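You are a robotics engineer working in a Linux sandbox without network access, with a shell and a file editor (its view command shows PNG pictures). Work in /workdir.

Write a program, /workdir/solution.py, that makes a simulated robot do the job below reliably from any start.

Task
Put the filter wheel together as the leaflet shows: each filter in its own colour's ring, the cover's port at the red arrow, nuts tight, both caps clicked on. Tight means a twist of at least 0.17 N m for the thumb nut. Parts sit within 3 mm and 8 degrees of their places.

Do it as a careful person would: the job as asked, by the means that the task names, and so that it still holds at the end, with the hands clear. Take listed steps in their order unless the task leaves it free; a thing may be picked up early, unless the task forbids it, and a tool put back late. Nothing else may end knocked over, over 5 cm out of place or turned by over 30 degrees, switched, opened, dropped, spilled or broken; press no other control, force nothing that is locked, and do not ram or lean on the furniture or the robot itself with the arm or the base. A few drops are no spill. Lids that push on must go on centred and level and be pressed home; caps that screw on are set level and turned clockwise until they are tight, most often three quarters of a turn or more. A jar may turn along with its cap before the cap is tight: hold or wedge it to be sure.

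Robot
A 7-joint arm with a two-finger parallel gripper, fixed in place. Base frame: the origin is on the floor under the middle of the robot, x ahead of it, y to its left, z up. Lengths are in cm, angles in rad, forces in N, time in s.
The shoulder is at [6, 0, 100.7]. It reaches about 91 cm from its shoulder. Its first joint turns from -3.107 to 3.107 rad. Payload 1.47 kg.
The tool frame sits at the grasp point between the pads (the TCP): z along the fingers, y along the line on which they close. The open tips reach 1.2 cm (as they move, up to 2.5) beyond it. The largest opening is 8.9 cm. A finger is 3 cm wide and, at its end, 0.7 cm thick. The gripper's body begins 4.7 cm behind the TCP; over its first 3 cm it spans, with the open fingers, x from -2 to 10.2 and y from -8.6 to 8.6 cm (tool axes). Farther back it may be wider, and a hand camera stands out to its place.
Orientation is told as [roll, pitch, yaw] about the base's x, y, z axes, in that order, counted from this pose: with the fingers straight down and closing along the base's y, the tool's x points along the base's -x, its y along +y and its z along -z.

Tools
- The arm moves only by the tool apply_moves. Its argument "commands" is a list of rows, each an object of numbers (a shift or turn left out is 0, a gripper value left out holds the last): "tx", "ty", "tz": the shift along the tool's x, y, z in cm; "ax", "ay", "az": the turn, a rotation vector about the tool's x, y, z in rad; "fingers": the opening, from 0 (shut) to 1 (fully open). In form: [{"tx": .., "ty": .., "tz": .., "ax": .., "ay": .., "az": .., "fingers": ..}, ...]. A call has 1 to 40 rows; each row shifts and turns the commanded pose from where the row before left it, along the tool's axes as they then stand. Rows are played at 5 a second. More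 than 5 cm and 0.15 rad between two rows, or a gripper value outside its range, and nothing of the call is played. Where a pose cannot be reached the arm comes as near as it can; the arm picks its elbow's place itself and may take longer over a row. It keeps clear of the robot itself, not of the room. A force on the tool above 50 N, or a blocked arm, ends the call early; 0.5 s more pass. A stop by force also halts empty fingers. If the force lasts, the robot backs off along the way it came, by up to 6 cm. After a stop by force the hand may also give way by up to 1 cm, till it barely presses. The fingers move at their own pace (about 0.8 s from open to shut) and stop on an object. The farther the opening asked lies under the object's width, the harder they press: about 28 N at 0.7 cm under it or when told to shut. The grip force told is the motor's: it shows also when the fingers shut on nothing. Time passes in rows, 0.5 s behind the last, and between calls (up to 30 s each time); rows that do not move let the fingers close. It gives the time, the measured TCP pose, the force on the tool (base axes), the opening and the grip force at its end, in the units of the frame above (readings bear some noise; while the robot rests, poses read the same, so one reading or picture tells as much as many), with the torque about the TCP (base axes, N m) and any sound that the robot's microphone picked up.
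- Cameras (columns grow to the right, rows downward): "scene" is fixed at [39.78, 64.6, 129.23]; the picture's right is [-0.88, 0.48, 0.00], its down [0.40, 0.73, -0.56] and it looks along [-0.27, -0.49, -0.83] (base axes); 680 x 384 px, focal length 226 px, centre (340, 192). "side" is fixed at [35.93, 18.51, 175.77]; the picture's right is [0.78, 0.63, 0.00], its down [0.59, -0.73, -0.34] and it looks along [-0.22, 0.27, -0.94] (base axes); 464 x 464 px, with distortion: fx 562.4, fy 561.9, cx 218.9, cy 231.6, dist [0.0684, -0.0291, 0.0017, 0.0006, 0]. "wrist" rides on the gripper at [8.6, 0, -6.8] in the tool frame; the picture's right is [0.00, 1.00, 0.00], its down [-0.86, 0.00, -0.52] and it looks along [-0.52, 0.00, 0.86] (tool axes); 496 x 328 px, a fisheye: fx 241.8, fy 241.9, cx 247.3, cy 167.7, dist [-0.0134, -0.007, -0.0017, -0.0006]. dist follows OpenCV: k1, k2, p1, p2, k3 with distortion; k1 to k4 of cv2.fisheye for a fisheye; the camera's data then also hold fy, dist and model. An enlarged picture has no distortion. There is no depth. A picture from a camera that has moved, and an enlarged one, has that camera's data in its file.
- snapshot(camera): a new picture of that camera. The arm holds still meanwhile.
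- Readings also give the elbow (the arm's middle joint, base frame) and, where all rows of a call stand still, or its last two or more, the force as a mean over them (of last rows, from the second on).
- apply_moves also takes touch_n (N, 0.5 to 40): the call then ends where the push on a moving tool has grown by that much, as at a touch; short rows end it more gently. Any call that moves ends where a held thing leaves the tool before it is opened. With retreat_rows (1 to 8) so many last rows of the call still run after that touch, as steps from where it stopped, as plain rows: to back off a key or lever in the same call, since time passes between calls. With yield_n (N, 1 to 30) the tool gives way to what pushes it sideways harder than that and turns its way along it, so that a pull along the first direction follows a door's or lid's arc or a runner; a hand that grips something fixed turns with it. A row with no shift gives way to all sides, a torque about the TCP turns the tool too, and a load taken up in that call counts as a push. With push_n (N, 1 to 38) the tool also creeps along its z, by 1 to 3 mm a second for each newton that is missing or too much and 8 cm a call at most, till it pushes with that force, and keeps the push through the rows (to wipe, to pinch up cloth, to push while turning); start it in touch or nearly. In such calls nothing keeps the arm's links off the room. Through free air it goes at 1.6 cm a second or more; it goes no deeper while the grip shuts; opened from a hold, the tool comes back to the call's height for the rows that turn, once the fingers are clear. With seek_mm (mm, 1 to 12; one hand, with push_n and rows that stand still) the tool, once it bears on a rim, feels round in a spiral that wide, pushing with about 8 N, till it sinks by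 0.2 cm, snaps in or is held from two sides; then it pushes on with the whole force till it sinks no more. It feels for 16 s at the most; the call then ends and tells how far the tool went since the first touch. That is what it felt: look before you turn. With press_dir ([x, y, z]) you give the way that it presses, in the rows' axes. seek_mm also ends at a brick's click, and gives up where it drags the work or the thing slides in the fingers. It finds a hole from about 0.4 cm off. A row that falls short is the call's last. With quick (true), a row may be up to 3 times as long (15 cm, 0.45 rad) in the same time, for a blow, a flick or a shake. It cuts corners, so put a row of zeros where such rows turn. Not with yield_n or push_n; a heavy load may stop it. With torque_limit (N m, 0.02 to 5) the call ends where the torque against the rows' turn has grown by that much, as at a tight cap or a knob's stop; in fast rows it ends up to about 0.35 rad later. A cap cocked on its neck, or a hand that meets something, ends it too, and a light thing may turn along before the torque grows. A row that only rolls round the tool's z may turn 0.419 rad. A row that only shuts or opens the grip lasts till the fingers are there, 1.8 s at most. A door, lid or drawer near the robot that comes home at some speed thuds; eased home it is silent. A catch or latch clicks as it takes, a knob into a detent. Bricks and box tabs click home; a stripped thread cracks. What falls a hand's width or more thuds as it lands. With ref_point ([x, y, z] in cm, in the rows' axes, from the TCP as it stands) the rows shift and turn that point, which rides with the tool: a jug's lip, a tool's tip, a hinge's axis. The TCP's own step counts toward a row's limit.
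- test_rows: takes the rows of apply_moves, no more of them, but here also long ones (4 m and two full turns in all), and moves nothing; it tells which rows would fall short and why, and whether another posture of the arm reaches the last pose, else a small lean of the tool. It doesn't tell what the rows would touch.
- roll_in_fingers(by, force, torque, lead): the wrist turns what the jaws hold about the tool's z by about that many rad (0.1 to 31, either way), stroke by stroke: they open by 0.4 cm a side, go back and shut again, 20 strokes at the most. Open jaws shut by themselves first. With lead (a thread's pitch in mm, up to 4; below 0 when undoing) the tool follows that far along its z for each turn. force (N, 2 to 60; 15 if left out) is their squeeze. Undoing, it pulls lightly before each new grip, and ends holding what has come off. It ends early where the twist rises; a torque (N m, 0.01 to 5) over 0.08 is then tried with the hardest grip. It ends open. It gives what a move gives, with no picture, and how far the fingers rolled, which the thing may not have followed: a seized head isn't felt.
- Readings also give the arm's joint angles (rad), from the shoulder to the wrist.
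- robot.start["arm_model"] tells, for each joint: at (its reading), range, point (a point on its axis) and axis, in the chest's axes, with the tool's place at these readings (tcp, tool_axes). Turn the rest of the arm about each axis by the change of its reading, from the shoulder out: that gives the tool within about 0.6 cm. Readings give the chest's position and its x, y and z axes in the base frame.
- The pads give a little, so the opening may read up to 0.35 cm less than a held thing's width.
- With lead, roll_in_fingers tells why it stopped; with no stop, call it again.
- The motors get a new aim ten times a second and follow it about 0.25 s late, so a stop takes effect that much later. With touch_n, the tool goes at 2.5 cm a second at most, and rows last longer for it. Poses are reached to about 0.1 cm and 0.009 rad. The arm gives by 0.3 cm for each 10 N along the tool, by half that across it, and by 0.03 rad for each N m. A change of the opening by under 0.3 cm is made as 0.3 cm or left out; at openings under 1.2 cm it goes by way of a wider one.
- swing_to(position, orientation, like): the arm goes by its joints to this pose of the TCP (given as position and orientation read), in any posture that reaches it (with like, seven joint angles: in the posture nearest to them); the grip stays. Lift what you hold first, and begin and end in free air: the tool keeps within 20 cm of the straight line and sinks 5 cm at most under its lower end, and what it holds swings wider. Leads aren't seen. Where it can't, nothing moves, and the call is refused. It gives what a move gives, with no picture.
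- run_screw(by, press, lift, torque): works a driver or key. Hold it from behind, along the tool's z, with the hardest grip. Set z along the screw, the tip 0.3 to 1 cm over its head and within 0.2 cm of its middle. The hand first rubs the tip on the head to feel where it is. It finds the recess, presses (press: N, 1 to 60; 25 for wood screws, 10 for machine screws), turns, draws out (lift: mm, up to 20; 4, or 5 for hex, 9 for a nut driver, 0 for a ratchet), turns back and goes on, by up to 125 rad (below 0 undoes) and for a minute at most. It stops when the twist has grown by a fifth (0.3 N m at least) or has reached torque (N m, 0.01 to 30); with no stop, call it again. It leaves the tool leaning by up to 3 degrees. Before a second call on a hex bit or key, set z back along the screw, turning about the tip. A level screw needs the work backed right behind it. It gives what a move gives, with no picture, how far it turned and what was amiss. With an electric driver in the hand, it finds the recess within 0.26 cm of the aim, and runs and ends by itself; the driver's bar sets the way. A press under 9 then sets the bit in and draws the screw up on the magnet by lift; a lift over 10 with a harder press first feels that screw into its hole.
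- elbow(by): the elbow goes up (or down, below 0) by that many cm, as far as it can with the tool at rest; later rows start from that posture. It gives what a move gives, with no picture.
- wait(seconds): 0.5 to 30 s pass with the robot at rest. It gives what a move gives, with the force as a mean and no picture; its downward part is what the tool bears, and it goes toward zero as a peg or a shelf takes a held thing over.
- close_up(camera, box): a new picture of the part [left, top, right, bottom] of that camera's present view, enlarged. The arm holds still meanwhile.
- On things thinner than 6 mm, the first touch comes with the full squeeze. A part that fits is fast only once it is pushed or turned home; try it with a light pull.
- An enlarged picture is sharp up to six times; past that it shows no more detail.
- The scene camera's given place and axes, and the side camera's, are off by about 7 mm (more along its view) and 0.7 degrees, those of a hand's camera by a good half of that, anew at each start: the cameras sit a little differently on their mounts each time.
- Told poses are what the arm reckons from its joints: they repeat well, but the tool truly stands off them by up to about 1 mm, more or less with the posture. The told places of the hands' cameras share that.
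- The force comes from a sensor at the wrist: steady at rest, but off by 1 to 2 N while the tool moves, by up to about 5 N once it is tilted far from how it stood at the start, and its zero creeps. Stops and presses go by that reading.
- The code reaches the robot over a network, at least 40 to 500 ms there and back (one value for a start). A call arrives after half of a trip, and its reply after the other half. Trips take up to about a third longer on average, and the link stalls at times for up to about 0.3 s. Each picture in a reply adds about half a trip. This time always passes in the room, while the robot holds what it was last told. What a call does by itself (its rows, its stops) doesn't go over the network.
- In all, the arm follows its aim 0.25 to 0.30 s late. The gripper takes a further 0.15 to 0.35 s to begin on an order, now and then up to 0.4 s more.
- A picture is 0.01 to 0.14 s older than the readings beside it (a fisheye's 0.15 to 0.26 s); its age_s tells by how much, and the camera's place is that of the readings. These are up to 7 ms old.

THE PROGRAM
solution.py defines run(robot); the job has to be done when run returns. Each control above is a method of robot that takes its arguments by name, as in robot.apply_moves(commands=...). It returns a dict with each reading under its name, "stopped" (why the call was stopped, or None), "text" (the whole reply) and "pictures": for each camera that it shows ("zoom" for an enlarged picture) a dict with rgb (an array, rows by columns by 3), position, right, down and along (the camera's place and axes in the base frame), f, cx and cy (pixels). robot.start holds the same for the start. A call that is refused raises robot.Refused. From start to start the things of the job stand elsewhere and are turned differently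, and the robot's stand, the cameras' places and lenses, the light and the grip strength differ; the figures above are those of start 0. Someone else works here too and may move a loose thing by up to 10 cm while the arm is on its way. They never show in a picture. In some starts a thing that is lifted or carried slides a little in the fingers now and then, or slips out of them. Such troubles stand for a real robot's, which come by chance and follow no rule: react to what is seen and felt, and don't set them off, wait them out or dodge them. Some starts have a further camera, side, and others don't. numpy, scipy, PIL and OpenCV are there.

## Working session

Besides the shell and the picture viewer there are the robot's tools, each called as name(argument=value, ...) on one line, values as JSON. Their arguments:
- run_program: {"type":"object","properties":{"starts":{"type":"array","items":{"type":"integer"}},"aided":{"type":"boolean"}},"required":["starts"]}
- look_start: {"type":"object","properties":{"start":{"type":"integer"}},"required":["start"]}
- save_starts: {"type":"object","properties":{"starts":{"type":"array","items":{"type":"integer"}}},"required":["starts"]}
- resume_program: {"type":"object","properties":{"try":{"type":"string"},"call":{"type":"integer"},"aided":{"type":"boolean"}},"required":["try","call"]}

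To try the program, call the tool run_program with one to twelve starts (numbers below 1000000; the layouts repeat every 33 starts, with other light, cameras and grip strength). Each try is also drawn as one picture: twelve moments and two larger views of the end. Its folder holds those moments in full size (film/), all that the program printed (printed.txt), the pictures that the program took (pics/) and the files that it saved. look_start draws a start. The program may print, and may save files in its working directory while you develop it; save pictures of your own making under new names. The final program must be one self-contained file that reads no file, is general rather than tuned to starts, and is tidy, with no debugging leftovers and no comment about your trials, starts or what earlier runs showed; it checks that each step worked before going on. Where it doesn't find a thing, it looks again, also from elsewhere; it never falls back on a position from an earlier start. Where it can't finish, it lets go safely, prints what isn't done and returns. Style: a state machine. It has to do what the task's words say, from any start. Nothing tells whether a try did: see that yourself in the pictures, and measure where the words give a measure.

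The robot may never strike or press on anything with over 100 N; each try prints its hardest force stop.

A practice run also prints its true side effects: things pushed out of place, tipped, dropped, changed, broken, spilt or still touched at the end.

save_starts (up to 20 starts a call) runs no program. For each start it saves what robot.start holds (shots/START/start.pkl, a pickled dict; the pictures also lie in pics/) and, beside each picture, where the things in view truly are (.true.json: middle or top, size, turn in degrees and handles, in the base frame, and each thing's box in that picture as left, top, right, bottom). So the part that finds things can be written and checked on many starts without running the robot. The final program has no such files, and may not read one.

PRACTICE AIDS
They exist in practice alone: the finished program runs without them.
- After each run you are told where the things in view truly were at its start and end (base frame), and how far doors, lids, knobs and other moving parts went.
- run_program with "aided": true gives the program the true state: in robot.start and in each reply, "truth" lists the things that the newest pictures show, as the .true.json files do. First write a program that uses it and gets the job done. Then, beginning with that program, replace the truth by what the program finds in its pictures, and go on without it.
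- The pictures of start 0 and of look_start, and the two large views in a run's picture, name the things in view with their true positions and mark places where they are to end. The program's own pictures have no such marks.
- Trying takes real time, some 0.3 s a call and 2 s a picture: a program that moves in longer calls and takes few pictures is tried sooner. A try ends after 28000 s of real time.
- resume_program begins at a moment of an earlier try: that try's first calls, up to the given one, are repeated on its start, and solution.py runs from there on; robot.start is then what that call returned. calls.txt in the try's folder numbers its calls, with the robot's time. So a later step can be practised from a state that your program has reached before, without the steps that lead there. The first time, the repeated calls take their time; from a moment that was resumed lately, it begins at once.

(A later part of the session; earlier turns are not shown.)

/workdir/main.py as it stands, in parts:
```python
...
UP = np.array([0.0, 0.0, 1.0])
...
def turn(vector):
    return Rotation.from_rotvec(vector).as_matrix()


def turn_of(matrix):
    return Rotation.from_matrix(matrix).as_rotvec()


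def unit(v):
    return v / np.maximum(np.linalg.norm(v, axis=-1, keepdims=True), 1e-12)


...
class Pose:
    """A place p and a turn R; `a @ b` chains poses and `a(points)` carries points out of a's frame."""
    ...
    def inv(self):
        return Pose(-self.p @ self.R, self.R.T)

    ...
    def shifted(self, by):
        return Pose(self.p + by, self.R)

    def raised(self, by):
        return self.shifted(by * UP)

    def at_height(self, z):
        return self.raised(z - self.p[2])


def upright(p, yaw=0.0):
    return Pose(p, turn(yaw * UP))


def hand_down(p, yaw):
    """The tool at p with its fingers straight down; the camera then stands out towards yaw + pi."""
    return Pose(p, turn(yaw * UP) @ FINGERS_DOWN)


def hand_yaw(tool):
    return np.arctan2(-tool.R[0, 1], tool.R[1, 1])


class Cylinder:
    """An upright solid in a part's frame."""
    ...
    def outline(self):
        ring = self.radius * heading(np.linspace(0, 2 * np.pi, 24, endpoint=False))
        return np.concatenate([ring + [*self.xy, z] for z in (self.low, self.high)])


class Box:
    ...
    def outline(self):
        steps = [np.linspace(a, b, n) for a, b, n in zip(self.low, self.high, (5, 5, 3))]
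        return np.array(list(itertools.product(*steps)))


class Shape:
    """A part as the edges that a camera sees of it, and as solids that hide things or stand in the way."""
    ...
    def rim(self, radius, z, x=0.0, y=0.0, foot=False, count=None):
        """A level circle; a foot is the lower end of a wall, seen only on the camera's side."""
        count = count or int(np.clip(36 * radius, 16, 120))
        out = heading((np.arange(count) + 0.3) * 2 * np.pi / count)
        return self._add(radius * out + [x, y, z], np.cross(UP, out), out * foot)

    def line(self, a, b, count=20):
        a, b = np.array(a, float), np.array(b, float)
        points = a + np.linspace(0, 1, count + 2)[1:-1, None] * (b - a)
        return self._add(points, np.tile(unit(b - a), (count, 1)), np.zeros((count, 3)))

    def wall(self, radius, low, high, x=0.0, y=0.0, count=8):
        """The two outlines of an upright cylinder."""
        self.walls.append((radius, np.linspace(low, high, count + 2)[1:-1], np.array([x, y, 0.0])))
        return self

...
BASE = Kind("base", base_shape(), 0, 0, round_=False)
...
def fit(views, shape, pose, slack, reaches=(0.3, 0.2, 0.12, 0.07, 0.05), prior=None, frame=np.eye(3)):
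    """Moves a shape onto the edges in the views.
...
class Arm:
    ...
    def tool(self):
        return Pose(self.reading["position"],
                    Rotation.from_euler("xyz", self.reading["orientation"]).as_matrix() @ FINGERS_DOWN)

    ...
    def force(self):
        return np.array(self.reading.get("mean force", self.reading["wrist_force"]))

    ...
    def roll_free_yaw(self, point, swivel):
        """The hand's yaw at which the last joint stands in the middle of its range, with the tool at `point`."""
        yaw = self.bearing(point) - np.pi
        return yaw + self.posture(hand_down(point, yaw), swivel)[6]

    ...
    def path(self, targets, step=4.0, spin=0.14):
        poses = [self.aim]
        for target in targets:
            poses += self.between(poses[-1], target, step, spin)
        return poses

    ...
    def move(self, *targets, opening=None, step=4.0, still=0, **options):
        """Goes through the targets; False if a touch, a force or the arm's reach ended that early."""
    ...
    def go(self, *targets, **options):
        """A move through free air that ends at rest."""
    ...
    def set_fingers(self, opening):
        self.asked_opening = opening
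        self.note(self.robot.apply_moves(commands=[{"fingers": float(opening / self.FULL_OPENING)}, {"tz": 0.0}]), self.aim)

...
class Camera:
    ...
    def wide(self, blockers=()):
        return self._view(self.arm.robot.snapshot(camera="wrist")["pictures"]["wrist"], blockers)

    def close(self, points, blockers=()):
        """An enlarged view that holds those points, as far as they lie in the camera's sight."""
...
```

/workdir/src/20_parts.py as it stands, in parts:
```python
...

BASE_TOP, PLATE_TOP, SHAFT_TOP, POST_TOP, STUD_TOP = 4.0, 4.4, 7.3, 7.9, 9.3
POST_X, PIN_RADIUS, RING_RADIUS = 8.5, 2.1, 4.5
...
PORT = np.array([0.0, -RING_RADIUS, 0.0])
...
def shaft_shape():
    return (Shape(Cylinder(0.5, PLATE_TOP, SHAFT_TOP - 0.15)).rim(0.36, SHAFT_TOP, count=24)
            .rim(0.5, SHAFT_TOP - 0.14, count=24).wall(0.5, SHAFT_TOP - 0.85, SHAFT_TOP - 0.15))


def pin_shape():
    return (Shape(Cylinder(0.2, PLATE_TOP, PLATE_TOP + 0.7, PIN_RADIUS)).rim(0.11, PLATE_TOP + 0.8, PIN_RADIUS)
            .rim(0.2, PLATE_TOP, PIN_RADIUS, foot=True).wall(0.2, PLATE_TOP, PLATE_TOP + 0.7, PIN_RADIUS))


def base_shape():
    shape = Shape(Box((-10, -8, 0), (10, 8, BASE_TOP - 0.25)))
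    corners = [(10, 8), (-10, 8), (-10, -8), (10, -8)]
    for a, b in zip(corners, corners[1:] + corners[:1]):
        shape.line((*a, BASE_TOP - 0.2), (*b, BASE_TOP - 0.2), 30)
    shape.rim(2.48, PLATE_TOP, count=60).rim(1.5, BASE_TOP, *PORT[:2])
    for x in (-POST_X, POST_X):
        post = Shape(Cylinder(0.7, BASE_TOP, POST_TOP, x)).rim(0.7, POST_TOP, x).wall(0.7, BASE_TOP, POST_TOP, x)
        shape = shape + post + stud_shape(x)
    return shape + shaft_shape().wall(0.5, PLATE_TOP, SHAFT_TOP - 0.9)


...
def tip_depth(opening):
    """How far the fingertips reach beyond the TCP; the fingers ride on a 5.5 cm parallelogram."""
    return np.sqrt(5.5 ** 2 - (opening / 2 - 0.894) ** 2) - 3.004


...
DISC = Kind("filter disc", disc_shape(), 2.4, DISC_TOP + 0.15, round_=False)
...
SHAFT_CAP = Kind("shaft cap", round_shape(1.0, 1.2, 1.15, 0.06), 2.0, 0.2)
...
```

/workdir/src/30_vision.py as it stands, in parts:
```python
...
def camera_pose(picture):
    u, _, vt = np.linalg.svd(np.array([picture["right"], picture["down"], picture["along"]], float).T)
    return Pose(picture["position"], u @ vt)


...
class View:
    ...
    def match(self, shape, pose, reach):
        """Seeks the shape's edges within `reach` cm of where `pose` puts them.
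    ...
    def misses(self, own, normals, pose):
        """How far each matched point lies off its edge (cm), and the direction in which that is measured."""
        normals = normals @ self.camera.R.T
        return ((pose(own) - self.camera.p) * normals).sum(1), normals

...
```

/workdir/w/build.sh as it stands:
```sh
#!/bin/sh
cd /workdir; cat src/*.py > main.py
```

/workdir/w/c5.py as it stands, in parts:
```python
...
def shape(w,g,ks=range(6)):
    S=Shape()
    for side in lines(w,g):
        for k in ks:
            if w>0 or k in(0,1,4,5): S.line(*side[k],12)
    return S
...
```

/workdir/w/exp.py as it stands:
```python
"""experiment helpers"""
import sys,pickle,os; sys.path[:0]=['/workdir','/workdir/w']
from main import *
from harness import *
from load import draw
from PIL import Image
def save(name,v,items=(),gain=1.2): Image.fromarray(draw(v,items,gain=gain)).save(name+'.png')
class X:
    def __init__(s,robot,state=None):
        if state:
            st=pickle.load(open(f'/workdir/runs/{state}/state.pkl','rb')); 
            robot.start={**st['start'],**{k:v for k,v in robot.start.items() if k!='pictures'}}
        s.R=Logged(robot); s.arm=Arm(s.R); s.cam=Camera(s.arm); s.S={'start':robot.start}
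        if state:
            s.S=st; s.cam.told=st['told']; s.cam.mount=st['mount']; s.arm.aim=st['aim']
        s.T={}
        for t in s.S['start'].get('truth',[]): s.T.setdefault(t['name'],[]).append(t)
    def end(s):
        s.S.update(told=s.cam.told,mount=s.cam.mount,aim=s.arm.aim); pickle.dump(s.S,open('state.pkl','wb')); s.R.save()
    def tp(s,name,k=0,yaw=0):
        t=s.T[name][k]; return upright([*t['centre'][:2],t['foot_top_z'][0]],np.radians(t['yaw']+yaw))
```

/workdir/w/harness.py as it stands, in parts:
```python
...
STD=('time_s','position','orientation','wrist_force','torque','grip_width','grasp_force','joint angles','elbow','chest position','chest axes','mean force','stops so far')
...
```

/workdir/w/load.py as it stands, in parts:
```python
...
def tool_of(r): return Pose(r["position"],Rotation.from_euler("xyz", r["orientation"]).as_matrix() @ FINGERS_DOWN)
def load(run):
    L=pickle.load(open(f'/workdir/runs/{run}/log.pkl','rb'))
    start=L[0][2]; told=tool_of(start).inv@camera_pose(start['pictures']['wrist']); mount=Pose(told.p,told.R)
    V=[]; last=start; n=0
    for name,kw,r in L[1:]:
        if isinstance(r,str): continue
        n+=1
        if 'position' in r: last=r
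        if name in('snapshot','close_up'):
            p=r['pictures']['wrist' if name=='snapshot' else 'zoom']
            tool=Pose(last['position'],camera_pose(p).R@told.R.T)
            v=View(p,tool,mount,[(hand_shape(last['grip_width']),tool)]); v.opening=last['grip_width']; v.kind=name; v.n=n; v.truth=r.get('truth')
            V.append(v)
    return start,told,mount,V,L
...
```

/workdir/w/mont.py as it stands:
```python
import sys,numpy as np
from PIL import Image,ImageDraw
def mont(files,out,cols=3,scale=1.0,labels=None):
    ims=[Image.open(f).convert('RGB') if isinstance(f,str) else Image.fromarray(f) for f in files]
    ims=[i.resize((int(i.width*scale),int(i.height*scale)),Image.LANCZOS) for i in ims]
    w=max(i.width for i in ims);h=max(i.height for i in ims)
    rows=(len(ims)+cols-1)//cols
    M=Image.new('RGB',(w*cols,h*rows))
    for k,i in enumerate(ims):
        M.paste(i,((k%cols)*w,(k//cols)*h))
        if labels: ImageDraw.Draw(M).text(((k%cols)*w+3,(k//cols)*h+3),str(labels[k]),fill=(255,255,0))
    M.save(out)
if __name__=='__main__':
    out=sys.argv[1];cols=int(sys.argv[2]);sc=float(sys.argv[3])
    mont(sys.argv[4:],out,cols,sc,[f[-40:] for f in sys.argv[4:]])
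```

```bash
cd /workdir; python3 w/mont.py w/a.png 3 1.1 runs/010_start0/b[024].png runs/010_start0/b[135].png; cut -c1-260 runs/010_start0/trace.txt | tail -22
```

```text
  #1 apply_moves[4] {} t=1.5 p=[40.58, 20.87, 105.95] o=[-0.002, 0.0, 0.0] F=[-0.14, -0.15, -0.01] T=[0.01, -0.02, 0.0] w=4.4/0.0 j=[0.929, -0.272, -0.335, 2.04, -0.091, 1.361, -2.517]  (1.5s)
  #2 apply_moves[17] {} t=5.7 p=[18.29, 44.38, 105.99] o=[0.002, -0.002, -1.84] F=[-0.11, 0.06, 0.03] T=[0.04, 0.0, 0.0] w=4.4/0.2 j=[0.984, -0.066, 0.305, 1.845, 0.019, 1.363, -0.016]  (4.0s)
  #3 swing_to[0]  t=8.3 p=[18.3, 44.32, 106.0] o=[0.003, 0.0, -1.84] F=[0.1, -0.1, -0.1] T=[0.01, 0.02, 0.0] w=4.4/0.0 j=[-0.311, 0.398, 1.847, 1.833, -0.391, 1.435, 0.312]  (3.2s)
  #4 apply_moves[4] {} t=9.8 p=[18.3, 44.33, 106.0] o=[0.003, -0.002, -1.84] F=[0.07, 0.03, -0.13] T=[0.0, 0.01, 0.01] w=4.4/0.0 j=[-0.307, 0.396, 1.843, 1.831, -0.389, 1.436, 0.311]  (1.2s)
  #5 close_up {'camera': 'wrist', 'box': [159, 195, 330, 283]}  (1.6s)
  #6 apply_moves[14] {} t=15.2 p=[-14.8, 36.61, 84.02] o=[-0.002, 0.003, -2.412] F=[-0.49, 0.41, -0.47] T=[-0.01, 0.0, 0.01] w=8.88/0.1 j=[0.712, 0.211, 1.379, 2.391, -0.316, 0.733, 1.595]  (5.8s)
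  #7 close_up {'camera': 'wrist', 'box': [151, 62, 335, 229]}  (2.2s)
  #8 apply_moves[18] {} t=19.7 p=[-14.8, 36.63, 84.06] o=[0.0, 0.002, -0.41] F=[0.07, -0.19, -0.06] T=[0.04, 0.0, 0.01] w=8.88/0.0 j=[0.613, 0.668, 1.538, 2.337, -0.845, 0.976, -0.03]  (3.7s)
  #9 close_up {'camera': 'wrist', 'box': [150, 62, 335, 229]}  (1.6s)
  #10 apply_moves[18] {} t=24.2 p=[-14.8, 36.61, 84.06] o=[0.004, 0.003, 1.59] F=[0.12, 0.03, -0.03] T=[-0.02, 0.01, 0.0] w=8.88/0.0 j=[0.628, 1.044, 1.628, 2.299, -1.122, 1.265, -1.859]  (3.8s)
  #11 close_up {'camera': 'wrist', 'box': [150, 61, 334, 229]}  (2.1s)
  #12 apply_moves[6] {} t=29.3 p=[-14.79, 36.56, 92.07] o=[0.004, 0.003, 1.59] F=[0.15, -0.16, 0.05] T=[0.0, 0.0, 0.0] w=8.88/0.1 j=[0.579, 1.005, 1.829, 2.215, -0.967, 1.419, -1.909]  (4.0s)
  #13 apply_moves[11] {} t=32.2 p=[13.65, 43.39, 90.97] o=[0.002, -0.004, 1.108] F=[0.21, 0.01, -0.03] T=[-0.02, -0.02, 0.01] w=8.88/0.2 j=[-0.009, 1.131, 1.796, 2.154, -1.086, 1.501, -2.072]  (3.2s)
  #14 close_up {'camera': 'wrist', 'box': [104, 0, 372, 234]}  (1.6s)
  #15 close_up {'camera': 'wrist', 'box': [190, 87, 292, 180]}  (1.6s)
  #16 apply_moves[18] {} t=36.9 p=[13.65, 43.42, 90.95] o=[-0.002, -0.005, -0.894] F=[-0.21, -0.02, -0.08] T=[-0.01, -0.02, 0.0] w=8.88/0.1 j=[-0.089, 0.757, 1.698, 2.18, -0.813, 1.225, -0.241]  (4.0s)
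  #17 close_up {'camera': 'wrist', 'box': [109, 0, 381, 239]}  (2.0s)
  #18 close_up {'camera': 'wrist', 'box': [192, 85, 297, 182]}  (1.6s)
  #19 apply_moves[18] {} t=41.6 p=[13.69, 43.48, 90.98] o=[0.002, 0.0, -2.892] F=[-0.12, -0.19, -0.2] T=[0.03, -0.03, 0.01] w=8.88/0.0 j=[-0.218, 0.276, 1.674, 2.229, -0.335, 0.97, 1.405]  (4.1s)
  #20 close_up {'camera': 'wrist', 'box': [149, 0, 369, 255]}  (1.5s)
  #21 close_up {'camera': 'wrist', 'box': [200, 93, 291, 177]}  (1.5s)
```

View /workdir/w/a.png

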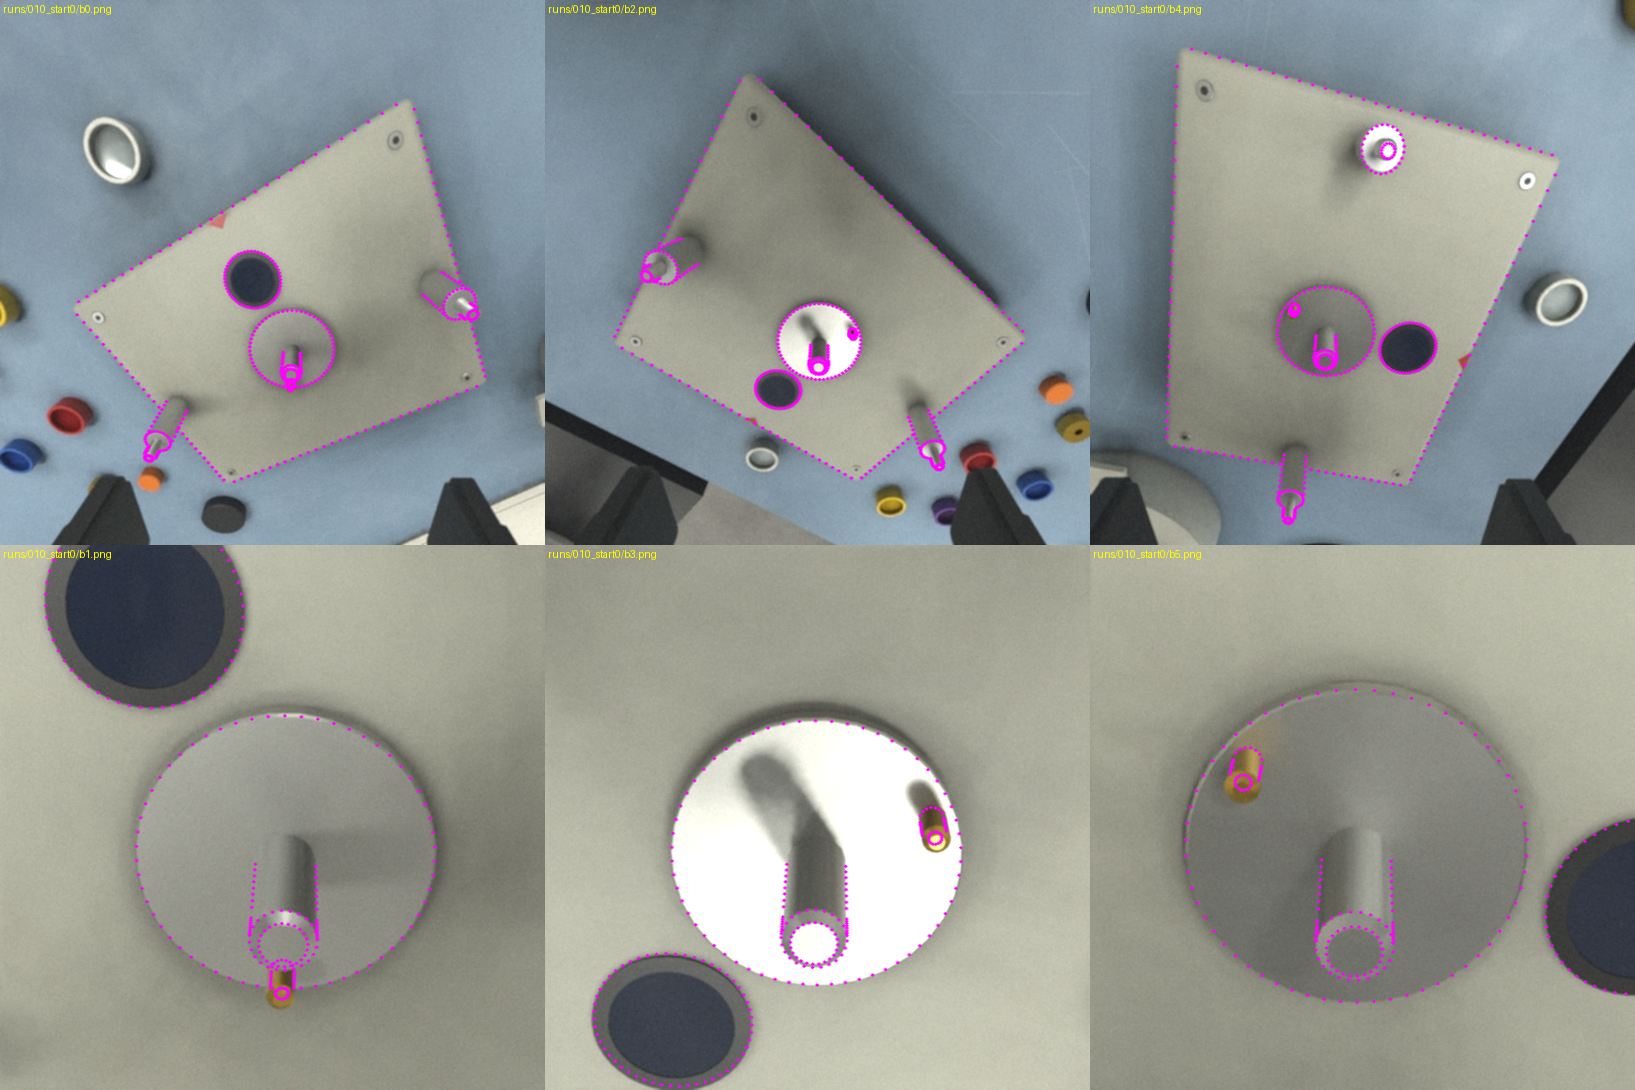

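```bash
cd /workdir; cat >> w/load.py <<'E'
def tune(V,pose,r,z,x=0,y=0,foot=False,solids=(),reach=(.12,.08,.05),xy=False,poses=None):
    for rc in reach:
        S=Shape(*solids).rim(r,z,x,y,foot,count=60); A=[];b=[]
        for k,v in enumerate(V):
            ps=poses[k] if poses else pose
            own,n,w,_=v.match(S,ps,rc); e,d=v.misses(own,n,ps); d=d@ps.R
            A.append(np.c_[(d*unit((own-[x,y,z]))).sum(1),d[:,2],d[:,0]*xy,d[:,1]*xy]);b.append(e)
        A=np.concatenate(A);b=np.concatenate(b);s=np.zeros(4)
        for _ in range(8):
            w=1/(1+((b+A@s)/(.25*rc))**2); s=-np.linalg.solve((A.T*w)@A+1e-3*np.eye(4),A.T@(w*b))
        r+=s[0];z+=s[1];x+=s[2];y+=s[3]
    return np.array([r,z,x,y,10*np.median(abs(b+A@s)),len(b)])
def state(run,mount=None):
    S=pickle.load(open(f'/workdir/runs/{run}/state.pkl','rb'))
    if mount is not None: mount.p,mount.R=S['mount'].p,S['mount'].R
    return S
E
python3 - <<'E'
import sys; sys.path.insert(0,'/workdir/w')
from load import *
st,told,mount,V,L=load('010_start0'); S=state('010_start0',mount); V=V[4:]
b=S['base']; print(b.p,b.yaw); b=b.at_height(74.014)
so=BASE.shape.solids[1:]
for a in [(2.48,4.4),(2.5,4.0,0,0,True),(1.5,4,0,-4.5),(1.2,4,0,-4.5),(.36,7.3),(.5,7.16),(.7,7.9,8.5),(.7,7.9,-8.5),(.2,9.3,8.5),(.2,9.3,-8.5),(.3,9.2,8.5),(.11,5.3,1.05,1.82),(.2,5.2,1.05,1.82),(.2,4.4,1.05,1.82,True),(.35,4,8.8,6.8),(.35,4,-8.8,6.8),(.35,4,8.8,-6.8)]:
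    print(a,tune(V,b,*a,xy=True,solids=so if a[1]<7 else ()))
# outline
for e in (((10,8),(-10,8)),((-10,8),(-10,-8)),((-10,-8),(10,-8)),((10,-8),(10,8))):
    Sh=Shape().line((*e[0],3.8),(*e[1],3.8),40); out=[]
    for v in V[::2]:
        own,n,w,_=v.match(Sh,b,.25); m,d=v.misses(own,n,b); o=unit(np.array([e[0][0]+e[1][0],e[0][1]+e[1][1],0.]))
        s=np.sign(d@o); out.append(np.r_[np.median(m*s),np.median((d@o)*s),np.median(d[:,2]*s),len(m)] if len(m) else 0)
    print(e,*out)
E
```

```text
[13.697 43.397 74.063] 0.014342569065383478
(2.48, 4.4) [  2.466   4.461  -0.011   0.004   0.124 354.   ]
(2.5, 4.0, 0, 0, True) [  2.382   3.586   0.044  -0.058   0.277 119.   ]
(1.5, 4, 0, -4.5) [  1.504   4.1     0.004  -4.493   0.091 304.   ]
(1.2, 4, 0, -4.5) [  1.19    4.203   0.     -4.492   0.093 275.   ]
(0.36, 7.3) [  0.344   7.378   0.      0.006   0.106 339.   ]
(0.5, 7.16) [  0.496   7.218   0.003   0.003   0.099 337.   ]
(0.7, 7.9, 8.5) [  0.666   7.892   8.509   0.023   0.128 178.   ]
(0.7, 7.9, -8.5) [  0.692   7.836  -8.532  -0.011   0.18  179.   ]
(0.2, 9.3, 8.5) [  0.187   9.379   8.509   0.041   0.067 180.   ]
(0.2, 9.3, -8.5) [  0.247   9.315  -8.471  -0.014   0.151 179.   ]
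(0.3, 9.2, 8.5) [  0.292   9.156   8.519   0.002   0.278 168.   ]
(0.11, 5.3, 1.05, 1.82) [  0.143   5.542   1.044   1.814   0.198 353.   ]
(0.2, 5.2, 1.05, 1.82) [  0.233   5.338   1.052   1.828   0.128 357.   ]
(0.2, 4.4, 1.05, 1.82, True) [  0.215   4.47    1.059   1.838   0.224 123.   ]
(0.35, 4, 8.8, 6.8) [  0.374   3.991   8.799   6.858   0.261 180.   ]
(0.35, 4, -8.8, 6.8) [  0.351   3.968  -8.87    6.742   0.18  172.   ]
(0.35, 4, 8.8, -6.8) [  0.298   3.928   8.826  -6.882   0.282 180.   ]
((10, 8), (-10, 8)) [ 0.016  0.777  0.63  40.   ] [-0.021  0.998  0.053 40.   ] [ 0.011  0.951  0.309 40.   ]
((-10, 8), (-10, -8)) [ 0.057  0.958  0.286 40.   ] [ 0.036  0.968  0.249 38.   ] [-0.011  0.721  0.693 38.   ]
((-10, -8), (10, -8)) [ 0.025  1.     0.025 40.   ] [-0.022  0.785  0.619 40.   ] [ 0.027  0.891  0.453 40.   ]
((10, -8), (10, 8)) [-0.006  0.801  0.599 38.   ] [ 0.02   0.785  0.62  39.   ] [ 0.016  0.996  0.083 40.   ]
```

```bash
cd /workdir; python3 - <<'E'
p='src/20_parts.py'; s=open(p).read()
s=s.replace("= 4.0, 4.4, 7.3, 7.9, 9.3","= 4.0, 4.45, 7.35, 7.9, 9.3").replace("rim(1.5, BASE_TOP, *PORT[:2])","rim(1.5, BASE_TOP + 0.1, *PORT[:2])")
a=s.index('def pin_shape'); b=s.index('def base_shape')
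s=s[:a]+'''def pin_shape():
    return (Shape(Cylinder(0.22, PLATE_TOP, PLATE_TOP + 0.9, PIN_RADIUS)).rim(0.23, PLATE_TOP + 0.9, PIN_RADIUS)
            .rim(0.22, PLATE_TOP, PIN_RADIUS, foot=True).wall(0.22, PLATE_TOP, PLATE_TOP + 0.9, PIN_RADIUS))


'''+s[b:]
open(p,'w').write(s)
E
sh w/build.sh
cat >> w/exp.py <<'E'
    def pick(s,kind,pose,yaw,clear=.6,name='p',under=0.7):
        arm,cam=s.arm,s.cam; w=kind.width+2*clear
        g=hand_down(pose(kind.grip)+tip_depth(kind.width)*UP,yaw)
        arm.go(arm.tool.at_height(max(arm.tool.p[2],90)),g.at_height(90),g.raised(4),opening=w)
        v=cam.close(pose(kind.shape.outline())); f=fit([v],kind.shape,pose,(1,1,.02,0,0,0 if kind.round else .1)); print(name,'pre',f.pose.p,f.pose.yaw,round(f.support,2)); save(name+'_pre',v,[(kind.shape,f.pose)])
        pose=f.pose; g=hand_down(pose(kind.grip)+tip_depth(kind.width)*UP,yaw)
        arm.go(g.raised(1)); print(' down',arm.move(g,touch_n=5,step=.5,still=2),arm.tool.p-g.p)
        arm.set_fingers(max(0,kind.width-under)); print(' grip',arm.opening,arm.reading['grasp_force'],arm.force)
        hold=arm.tool.inv@pose
        arm.go(arm.tool.raised(3)); print(' lifted',arm.opening,arm.force,arm.reading['torque'])
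        return s.inhand(kind,hold,name)
    def inhand(s,kind,hold,name):
        arm,cam=s.arm,s.cam
        v=cam.close((arm.tool@hold)(kind.shape.outline())); f=fit([v],kind.shape,v.tool@hold,(.3,.3,.3,.05,.05,0 if kind.round else .05),(.4,.3,.2,.12,.07,.05))
        h=v.tool.inv@f.pose; print(' in hand',hold.p,'->',h.p,'rot',turn_of(h.R@hold.R.T),round(f.support,2),f.count); save(name+'_hand',v,[(kind.shape,f.pose)])
        return h
    def probe(s,goal,touch=5,step=.3):
        arm=s.arm; ok=arm.move(goal,touch_n=touch,step=step); print(' probe',ok,arm.reading['stopped'],arm.tool.p,arm.force,[l for l in arm.reading['text'].split('\n') if 'sound' in l or 'heard' in l]); return ok
E
cat > solution.py <<'E'
import sys; sys.path[:0]=['/workdir','/workdir/w']
from exp import *
def run(robot):
    x=X(robot,'010_start0'); arm,cam=x.arm,x.cam
    try:
        d,b=x.S['disc'],x.S['base'].at_height(74.01)
        y0=arm.roll_free_yaw(d.p,.5)
        h=x.pick(DISC,d,y0,name='disc')
        seat=b@upright((0,0,PLATE_TOP),np.pi/3)
        t=seat@h.inv
        arm.go(arm.tool.at_height(90),t.at_height(90),t.raised(3.6))
        v=cam.wide(); save('over',v,[(BASE.shape,b),(DISC.shape,v.tool@h)])
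        h=x.inhand(DISC,h,'disc2'); t=seat@h.inv
        arm.go(t.raised(3.2))
        x.probe(t.raised(-.5)); print('height',(seat.inv@arm.tool@h).p)
        arm.move(arm.aim,still=3); print((seat.inv@arm.tool@h).p,arm.force,arm.reading['torque'])
        h=x.inhand(DISC,h,'disc3'); print((seat.inv@arm.tool@h).p)
        arm.set_fingers(3.6); arm.go(arm.tool.raised(6))
        v=cam.close(seat(DISC.shape.outline())); f=fit([v],DISC.shape,seat,(1,1,1,.02,.02,.1)); print('placed',(b.inv@f.pose).p,(b.inv@f.pose).yaw,f.pose.tilt,f.support); save('placed',v,[(DISC.shape,f.pose)])
        x.S['disc']=f.pose
    finally: x.end()
E
```

```text
(no output)
```

resume_program(try="runs/010_start0", call=21)

```text
start 0: the program ran to its end; ended at 69 s after 17 calls; force stops 0; side effects: none; picture: runs/011_start0/film.png
truly, at the start (base frame, cm): filter wheel base middle [13.7, 43.4, 78.6], turned 1.0 degrees; filter disc middle [-14.8, 36.6, 75.0], turned -89.0 degrees; camera filter middle [32.7, 42.2, 74.7], turned -4.0 degrees; camera filter middle [30.7, 33.2, 74.7], turned 74.0 degrees; camera filter middle [53.5, 38.9, 74.7], turned 174.0 degrees; camera filter middle [39.7, 43.4, 74.7], turned 20.0 degrees; camera filter middle [36.2, 35.7, 74.7], turned -112.0 degrees; camera filter middle [17.6, 30.5, 74.7], turned 109.0 degrees; wheel cover middle [-8.7, 54.6, 77.1], turned 1.0 degrees; shaft cap middle [31.6, 50.6, 74.6], turned -60.0 degrees; thumb nut middle [35.9, 49.5, 74.7], turned -7.0 degrees; thumb nut middle [42.8, 57.8, 74.7], turned 2.0 degrees; dust cap middle [28.3, 57.7, 74.6], turned -79.0 degrees
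truly, at the end (base frame, cm): filter wheel base middle [13.7, 43.4, 78.6], turned 1.0 degrees; filter disc middle [13.7, 43.4, 79.4], turned 1.0 degrees; camera filter middle [32.7, 42.2, 74.7], turned -4.0 degrees; camera filter middle [30.7, 33.2, 74.7], turned 74.0 degrees; camera filter middle [53.5, 38.9, 74.7], turned 174.0 degrees; camera filter middle [39.7, 43.4, 74.7], turned 20.0 degrees; camera filter middle [36.2, 35.7, 74.7], turned -112.0 degrees; camera filter middle [17.6, 30.5, 74.7], turned 109.0 degrees; wheel cover middle [-8.7, 54.6, 77.1], turned 1.0 degrees; shaft cap middle [31.6, 50.6, 74.6], turned -60.0 degrees; thumb nut middle [35.9, 49.5, 74.7], turned -7.0 degrees; thumb nut middle [42.8, 57.8, 74.7], turned 2.0 degrees; dust cap middle [28.3, 57.7, 74.6], turned -79.0 degrees; leaflet middle [4.8, 77.8, 87.3], turned 12.0 degrees
disc pre [-14.8    36.618  74.012] -0.5207714315642388 0.99
 down True [0.01  0.053 0.06 ]
 grip 2.32 21.9 [-0.03 -0.08 -0.04]
 lifted 2.32 [ 0.08 -0.32 -1.55] [-0.01, -0.01, 0.0]
 in hand [-0.008 -0.028  3.488] -> [0.004 0.    3.485] rot [ 0.    -0.001  0.003] 0.94 416
 in hand [0.004 0.    3.485] -> [-0.003 -0.019  3.676] rot [ 0.085 -0.008  0.065] 0.38 418
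 probe False stopped in row 3: the force on the tool changed by as much as was asked; the commanded pose now lies on the row's line, as far along as the tool got [14.02 43.38 85.21] [ 0.  -0.2 -2.2] []
height [ 0.102 -0.011  3.085]
[0.105 0.003 3.095] [ 0.01 -0.18 -2.09] [0.04, 0.01, -0.01]
 in hand [-0.003 -0.019  3.676] -> [ 0.119 -0.088  3.762] rot [-0.011  0.015  0.037] 0.43 425
[-0.002 -0.08   3.003]
placed [0.046 0.038 4.398] 1.0363526465013069 0.001380874924105424 0.9725085910652921
```

```bash
cd /workdir; R=runs/011_start0; python3 w/mont.py w/a.png 3 1.1 $R/disc_pre.png $R/disc_hand.png $R/over.png $R/disc2_hand.png $R/disc3_hand.png $R/placed.png; cut -c1-330 $R/trace.txt
```

```text
  #1 apply_moves[25] {} t=47.7 p=[-14.76, 36.59, 81.5] o=[0.0, 0.004, -0.403] F=[-0.29, 0.06, -0.53] T=[0.01, -0.02, 0.0] w=3.56/0.0 j=[0.684, 0.635, 1.424, 2.358, -0.857, 0.883, -0.035]  (5.8s)
  #2 close_up {'camera': 'wrist', 'box': [139, 67, 347, 250]}  (2.1s)
  #3 apply_moves[4] {} t=49.7 p=[-14.82, 36.63, 78.46] o=[0.0, 0.004, -0.403] F=[-0.22, 0.2, -0.59] T=[0.01, -0.02, 0.01] w=3.56/0.1 j=[0.784, 0.658, 1.292, 2.36, -0.93, 0.819, 0.007]  (1.8s)
  #4 apply_moves[5] {'touch_n': 5} t=51.3 p=[-14.79, 36.67, 77.51] o=[0.0, 0.004, -0.403] F=[-0.05, 0.0, -0.17] T=[0.01, -0.01, 0.01] w=3.56/0.0 j=[0.812, 0.668, 1.251, 2.358, -0.955, 0.801, 0.021]  (1.2s)
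  #5 apply_moves[2] {} t=53.5 p=[-14.81, 36.66, 77.5] o=[-0.002, -0.005, -0.403] F=[-0.03, -0.08, -0.04] T=[0.02, -0.02, -0.01] w=2.32/21.9 j=[0.82, 0.67, 1.248, 2.351, -0.951, 0.812, 0.021]  (5.3s)
  #6 apply_moves[4] {} t=54.9 p=[-14.82, 36.64, 80.55] o=[-0.002, -0.005, -0.403] F=[0.08, -0.32, -1.55] T=[-0.01, -0.01, 0.0] w=2.32/21.7 j=[0.73, 0.628, 1.372, 2.353, -0.862, 0.866, -0.031]  (3.5s)
  #7 close_up {'camera': 'wrist', 'box': [111, 82, 371, 292]}  (1.6s)
  #8 apply_moves[20] {} t=60.2 p=[13.68, 43.41, 85.62] o=[-0.004, -0.002, 1.181] F=[-0.02, 0.19, -2.14] T=[0.0, 0.01, 0.0] w=2.28/17.6 j=[0.01, 1.185, 1.682, 2.206, -1.197, 1.433, -2.112]  (8.7s)
  #9 snapshot {'camera': 'wrist'}  (2.3s)
  #10 close_up {'camera': 'wrist', 'box': [111, 81, 372, 292]}  (2.2s)
  #11 apply_moves[5] {} t=62.8 p=[13.98, 43.39, 85.35] o=[0.082, -0.002, 1.244] F=[-0.18, 0.18, -1.95] T=[-0.05, -0.01, 0.01] w=2.28/17.9 j=[-0.04, 1.246, 1.684, 2.22, -1.197, 1.396, -2.213]  (3.9s)
  #12 apply_moves[13] {'touch_n': 5} t=64.0 p=[14.02, 43.38, 85.21] o=[0.082, -0.002, 1.244] F=[0.0, -0.2, -2.2] T=[0.02, 0.01, 0.0] w=2.28/17.9 j=[-0.042, 1.244, 1.681, 2.22, -1.197, 1.393, -2.213] ["stopped in row 3: the force on the tool changed by as much as was asked; the commanded pose now lies on the row's line, as far al
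  #13 apply_moves[4] {} t=65.4 p=[14.01, 43.39, 85.22] o=[0.082, -0.002, 1.244] F=[0.01, -0.18, -2.09] T=[0.04, 0.01, -0.01] w=2.28/17.3 j=[-0.042, 1.244, 1.682, 2.22, -1.197, 1.393, -2.213]  (2.3s)
  #14 close_up {'camera': 'wrist', 'box': [110, 80, 367, 290]}  (2.1s)
  #15 apply_moves[2] {} t=67.3 p=[14.02, 43.39, 85.22] o=[0.082, -0.002, 1.253] F=[0.0, -0.03, -0.82] T=[-0.01, -0.01, 0.0] w=3.56/0.0 j=[-0.042, 1.246, 1.682, 2.22, -1.197, 1.395, -2.222]  (1.9s)
  #16 apply_moves[5] {} t=68.9 p=[13.94, 43.41, 91.24] o=[0.082, -0.002, 1.253] F=[0.0, -0.03, -0.04] T=[-0.02, 0.02, 0.0] w=3.56/0.0 j=[-0.049, 1.185, 1.808, 2.157, -1.072, 1.478, -2.248]  (1.3s)
  #17 close_up {'camera': 'wrist', 'box': [151, 55, 315, 207]}  (1.5s)
```

View /workdir/w/a.png

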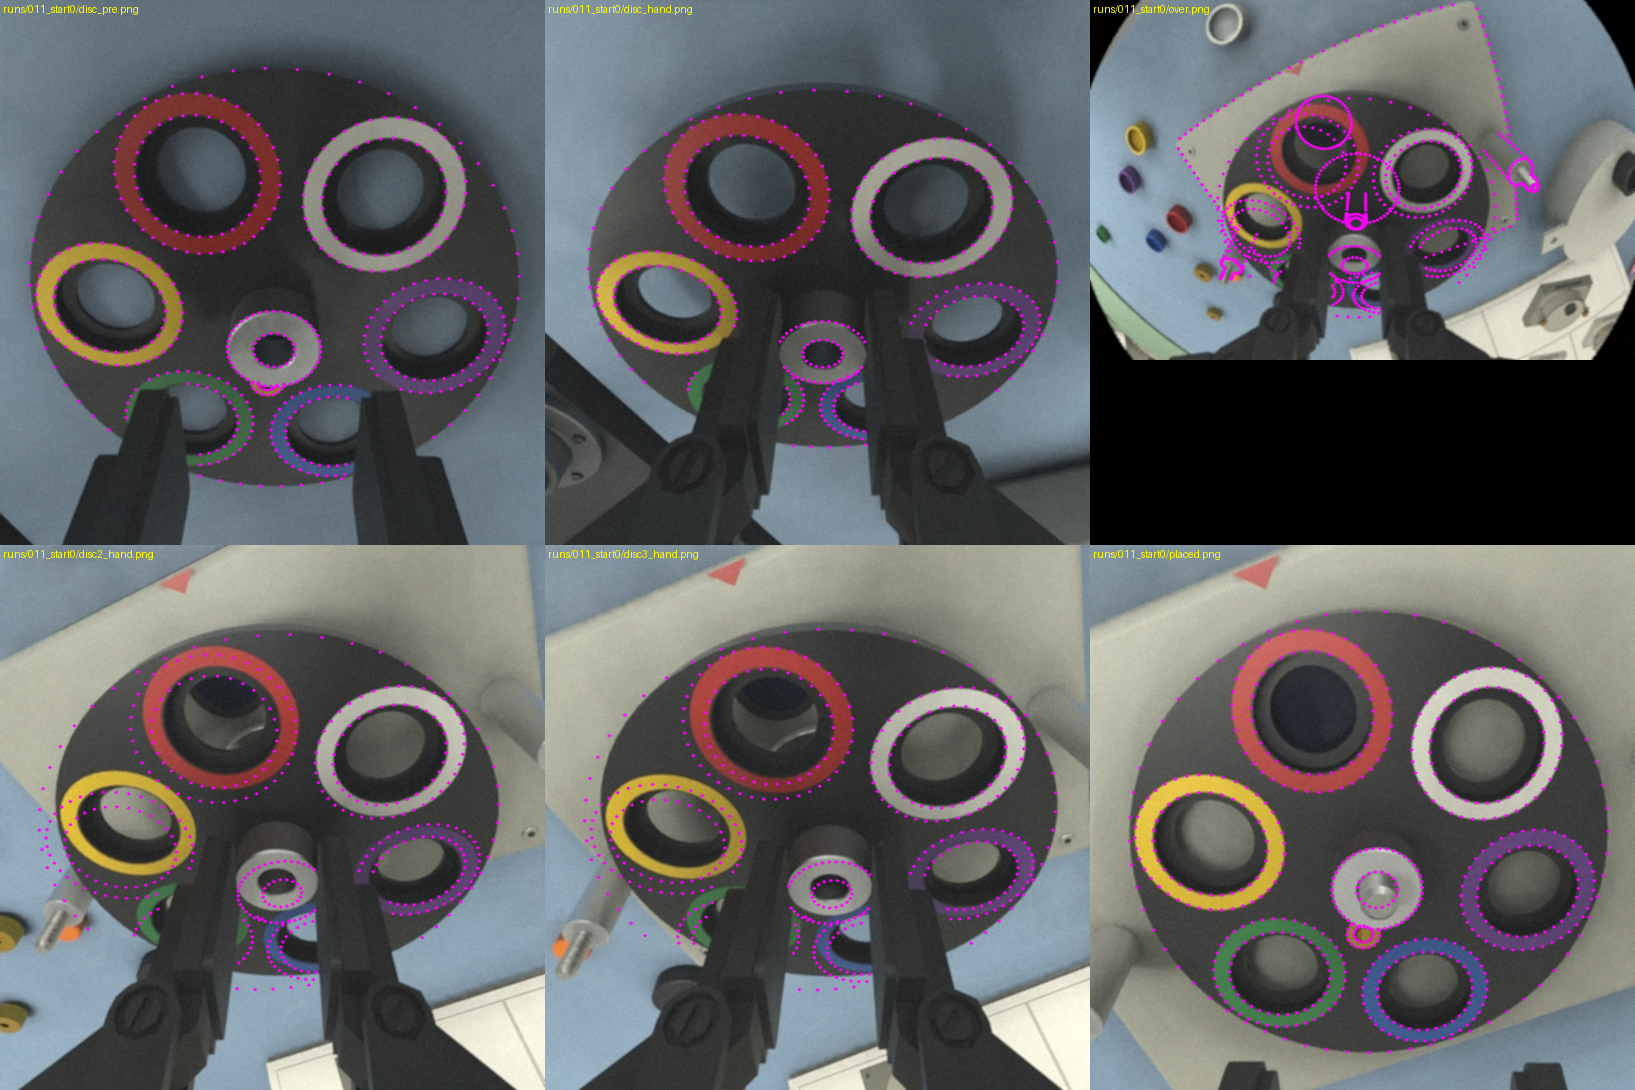

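```bash
cd /workdir; python3 - <<'E'
import sys; sys.path.insert(0,'/workdir/w')
from load import *
st,told,mount,V,L=load('010_start0')
L=pickle.load(open('runs/011_start0/log.pkl','rb')); S=state('011_start0')
import load as ld
src=open('w/load.py').read().replace("told=tool_of(start).inv@camera_pose(start['pictures']['wrist']); mount=Pose(told.p,told.R)","told=tool_of(start).inv@camera_pose(start['pictures']['wrist']); mount=Pose(told.p,told.R)\n    import os\n    if os.path.exists(f'/workdir/runs/{run}/state.pkl'): S=state(run); told,mount=S['told'],S['mount']")
open('w/load.py','w').write(src)
E
python3 - <<'E'
import sys; sys.path.insert(0,'/workdir/w')
from load import *
st,told,mount,V,L=load('011_start0')
d=state('010_start0')['disc']
h=fit([V[1]],DISC.shape,d.raised(3),(.3,.3,.3,.05,.05,.05)); h=V[1].tool.inv@h.pose; print(h.p)
for v in V[3:5]:
    res=[fit([v],DISC.shape,v.tool@Pose((dx,0,dz))@h,(.5,.1,.5,.02,.1,.05),(.4,.3,.2,.1,.05)) for dx in(-.5,0,.5) for dz in (0,.4,.8)]
    f=max(res,key=lambda f:f.support); g=v.tool.inv@f.pose; print(g.p,turn_of(g.R@h.R.T),f.support,[round(float(r.support),2) for r in res])
E
```

```text
[0.004 0.    3.485]
[0.004 0.002 4.139] [0.001 0.001 0.093] 0.9465116279069767 [0.23, 0.24, 0.28, 0.35, 0.95, 0.41, 0.25, 0.32, 0.32]
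[ 0.078 -0.009  4.138] [ 0.007  0.041 -0.013] 0.40420560747663553 [0.23, 0.21, 0.3, 0.25, 0.32, 0.4, 0.24, 0.3, 0.29]
```

```bash
cd /workdir; sed -i 's/= 4.0, 4.45, 7.35, 7.9, 9.3/= 4.0, 4.4, 7.3, 7.9, 9.3/' src/20_parts.py; sh w/build.sh
python3 - <<'E'
p='/workdir/w/exp.py'; s=open(p).read()
a=s.index("        v=cam.close((arm.tool@hold)(kind.shape.outline()))"); b=s.index("        h=v.tool.inv@f.pose")
s=s[:a]+'''        v=cam.close((arm.tool@hold)(kind.shape.outline())) if v is None else v
        sl=(.4,.1,.5,.02,.05,0 if kind.round else .05)
        f=fit([v],kind.shape,v.tool@hold,sl,(.15,.1,.07,.05))
        if f.support<.8:
            print('  search',f.support)
            f=max([f]+[fit([v],kind.shape,v.tool@Pose((dx,0,dz),turn(a*UP))@hold,sl,(.3,.2,.1,.05)) for dx in(-.4,0,.4) for dz in (0,.3,.6,.9) for a in ((0,) if kind.round else (-.1,0,.1))],key=lambda f:f.support)
'''+s[b:]
s=s.replace("def inhand(s,kind,hold,name):","def inhand(s,kind,hold,name,v=None):")
s+='''    def extra(s): return [l for l in s.arm.reading['text'].split('\\n') if l.split(':')[0] not in STD and not l.startswith('joints allow')]
    def creep(s,seat,h,n,dz=.05,fmax=30):
        arm=s.arm; f0=arm.force[2]
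        for k in range(n):
            arm.move(arm.aim.raised(-dz),still=2); print('   z',(seat.inv@arm.tool@h).p,'F',arm.force-[0,0,f0],arm.opening,s.extra())
            if arm.force[2]-f0>fmax: break
'''
open(p,'w').write(s)
E
cat > solution.py <<'E'
import sys; sys.path[:0]=['/workdir','/workdir/w']
from exp import *
def run(robot):
    x=X(robot,'011_start0'); arm,cam=x.arm,x.cam
    try:
        d,b=x.S['disc'],x.S['base'].at_height(74.01)
        c=x.tp('shaft cap').at_height(74.01)
        y0=arm.roll_free_yaw(c.p,.5)
        arm.go(hand_down(arm.tool.p,hand_yaw(arm.tool)))
        h=x.pick(SHAFT_CAP,c,y0,name='cap')
        seat=b@upright((0,0,SHAFT_TOP))
        t=hand_down((0,0,0),y0); t=t.shifted(seat.p-(t@h).p)
        arm.go(arm.tool.at_height(90),t.at_height(90),t.raised(1.0))
        v=cam.close(np.r_[(arm.tool@h)(SHAFT_CAP.shape.outline()),b([[2,2,5],[-2,-2,5],[2,-2,5],[-2,2,5]])]); 
        h=x.inhand(SHAFT_CAP,h,'cap2',v)
        ref=shaft_shape()+Shape().rim(1.2,6.42).rim(.535,6.42)
        v.blockers.append((SHAFT_CAP.shape,v.tool@h)); f=fit([v],ref,b,(1,1,.03,0,0,0)); print('shaft',f.pose.p,b.p,f.support); save('shaft',v,[(ref,f.pose)])
        seat=f.pose@upright((0,0,SHAFT_TOP)); t=t.shifted(seat.p-(t@h).p)
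        arm.go(t.raised(.3)); 
        x.probe(t.raised(-1.3),touch=3,step=.15); print((seat.inv@arm.tool@h).p)
        x.creep(seat,h,24,.07,28)
        h=x.inhand(SHAFT_CAP,h,'cap3'); print((seat.inv@arm.tool@h).p)
        arm.go(arm.tool.raised(.0)); arm.set_fingers(3.2); arm.go(arm.tool.raised(4))
        v=cam.close(seat([[2,2,0],[-2,-2,0],[2,-2,0],[-2,2,0]])); f=fit([v],SHAFT_CAP.shape,seat.raised(-.8),(.1,.1,1,0,0,0)); print('placed',(b.inv@f.pose).p,f.support); save('placed',v,[(SHAFT_CAP.shape,f.pose)])
    finally: x.end()
E
```

```text
(no output)
```

resume_program(try="runs/011_start0", call=38)

```text
start 0: the program ran to its end; ended at 129 s after 41 calls; force stops 0; side effects: none; picture: runs/012_start0/film.png
truly, at the start (base frame, cm): filter wheel base middle [13.7, 43.4, 78.6], turned 1.0 degrees; filter disc middle [-14.8, 36.6, 75.0], turned -89.0 degrees; camera filter middle [32.7, 42.2, 74.7], turned -4.0 degrees; camera filter middle [30.7, 33.2, 74.7], turned 74.0 degrees; camera filter middle [53.5, 38.9, 74.7], turned 174.0 degrees; camera filter middle [39.7, 43.4, 74.7], turned 20.0 degrees; camera filter middle [36.2, 35.7, 74.7], turned -112.0 degrees; camera filter middle [17.6, 30.5, 74.7], turned 109.0 degrees; wheel cover middle [-8.7, 54.6, 77.1], turned 1.0 degrees; shaft cap middle [31.6, 50.6, 74.6], turned -60.0 degrees; thumb nut middle [35.9, 49.5, 74.7], turned -7.0 degrees; thumb nut middle [42.8, 57.8, 74.7], turned 2.0 degrees; dust cap middle [28.3, 57.7, 74.6], turned -79.0 degrees
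truly, at the end (base frame, cm): filter wheel base middle [13.7, 43.4, 78.6], turned 1.0 degrees; filter disc middle [13.7, 43.4, 79.4], turned 0.0 degrees; camera filter middle [32.7, 42.2, 74.7], turned -4.0 degrees; camera filter middle [30.7, 33.2, 74.7], turned 74.0 degrees; camera filter middle [53.5, 38.9, 74.7], turned 174.0 degrees; camera filter middle [39.7, 43.4, 74.7], turned 20.0 degrees; camera filter middle [36.2, 35.7, 74.7], turned -112.0 degrees; camera filter middle [17.6, 30.5, 74.7], turned 109.0 degrees; wheel cover middle [-8.7, 54.6, 77.1], turned 1.0 degrees; shaft cap middle [13.7, 43.4, 81.0], turned -62.0 degrees; thumb nut middle [35.9, 49.5, 74.7], turned -7.0 degrees; thumb nut middle [42.8, 57.8, 74.7], turned 2.0 degrees; dust cap middle [28.3, 57.7, 74.6], turned -79.0 degrees; leaflet middle [4.8, 77.8, 87.3], turned 12.0 degrees
cap pre [31.557 50.583 74.02 ] -1.0471975511947416 1.0
 down True [ 0.023 -0.023  0.015]
 grip 1.96 24.5 [-0.15 -0.03 -0.16]
 lifted 1.96 [-0.21 -0.2  -0.11] [0.0, -0.02, 0.01]
 in hand [ 0.023 -0.013  2.71 ] -> [0.063 0.005 2.669] rot [ 0.001 -0.003  0.   ] 0.91 54
 in hand [0.063 0.005 2.669] -> [0.079 0.007 2.655] rot [-0.003  0.003  0.   ] 0.83 54
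shaft [13.678 43.365 74.024] [13.697 43.397 74.01 ] 0.8607594936708861
 probe False stopped in row 9: the force on the tool changed by as much as was asked; the commanded pose now lies on the row's line, as far along as the tool got [13.67 43.37 83.3 ] [-0.2 -0.1  0.2] []
[ 0.001  0.073 -0.679]
   z [-0.014  0.048 -0.679] F [0.37 0.85 1.54] 1.96 []
   z [-0.004  0.038 -0.679] F [0.74 1.63 2.06] 1.96 []
   z [-0.014  0.053 -0.689] F [ 0.45 -0.38  4.93] 1.96 []
   z [-0.009  0.078 -0.699] F [-0.53 -0.65  6.95] 1.96 []
   z [ 0.001  0.078 -0.699] F [-0.41 -0.42  6.91] 1.96 []
   z [-0.023  0.098 -0.709] F [ 1.1  -0.86  9.05] 1.96 []
   z [ 0.01   0.088 -0.819] F [ 1.01 -0.56  9.51] 1.96 ['heard: snap']
   z [ 0.01   0.088 -0.829] F [ 1.35 -0.65  9.26] 1.96 []
   z [ 0.01   0.088 -0.839] F [ 1.47 -1.73 11.8 ] 1.96 []
   z [ 0.01   0.088 -0.849] F [ 1.62 -2.92 14.3 ] 1.96 []
   z [ 0.01   0.088 -0.859] F [ 1.51 -2.77 14.1 ] 1.96 []
   z [ 0.009  0.068 -0.889] F [ 1.61 -3.71 16.37] 1.96 []
   z [ 0.01   0.078 -0.909] F [ 1.58 -3.74 16.54] 1.96 []
   z [ 0.04   0.118 -1.009] F [ 1.45 -3.38 16.91] 1.96 []
   z [ 0.04   0.118 -1.039] F [ 1.43 -2.86 16.27] 1.96 []
   z [ 0.008  0.131 -1.059] F [ 0.31 -2.89 17.86] 1.96 []
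   z [ 0.008  0.131 -1.069] F [ 0.35 -3.48 18.91] 1.96 []
   z [ 0.008  0.141 -1.069] F [ 0.43 -4.69 21.39] 1.96 []
   z [ 0.002  0.141 -1.069] F [ 0.4  -4.73 21.27] 1.96 []
   z [ 0.008  0.141 -1.069] F [ 0.59 -5.86 23.84] 1.96 []
   z [ 0.008  0.136 -1.069] F [ 0.67 -6.93 26.36] 1.96 []
   z [ 0.008  0.136 -1.069] F [ 0.64 -6.84 26.25] 1.96 []
   z [ 0.008  0.146 -1.079] F [ 0.78 -7.98 28.76] 1.96 []
  search 0.5818181818181818
 in hand [0.079 0.007 2.655] -> [0.518 0.019 2.018] rot [-0.011 -0.057 -0.   ] 0.71 55
[ 0.031  0.584 -0.441]
placed [0.01  0.04  6.506] 0.7857142857142857
```

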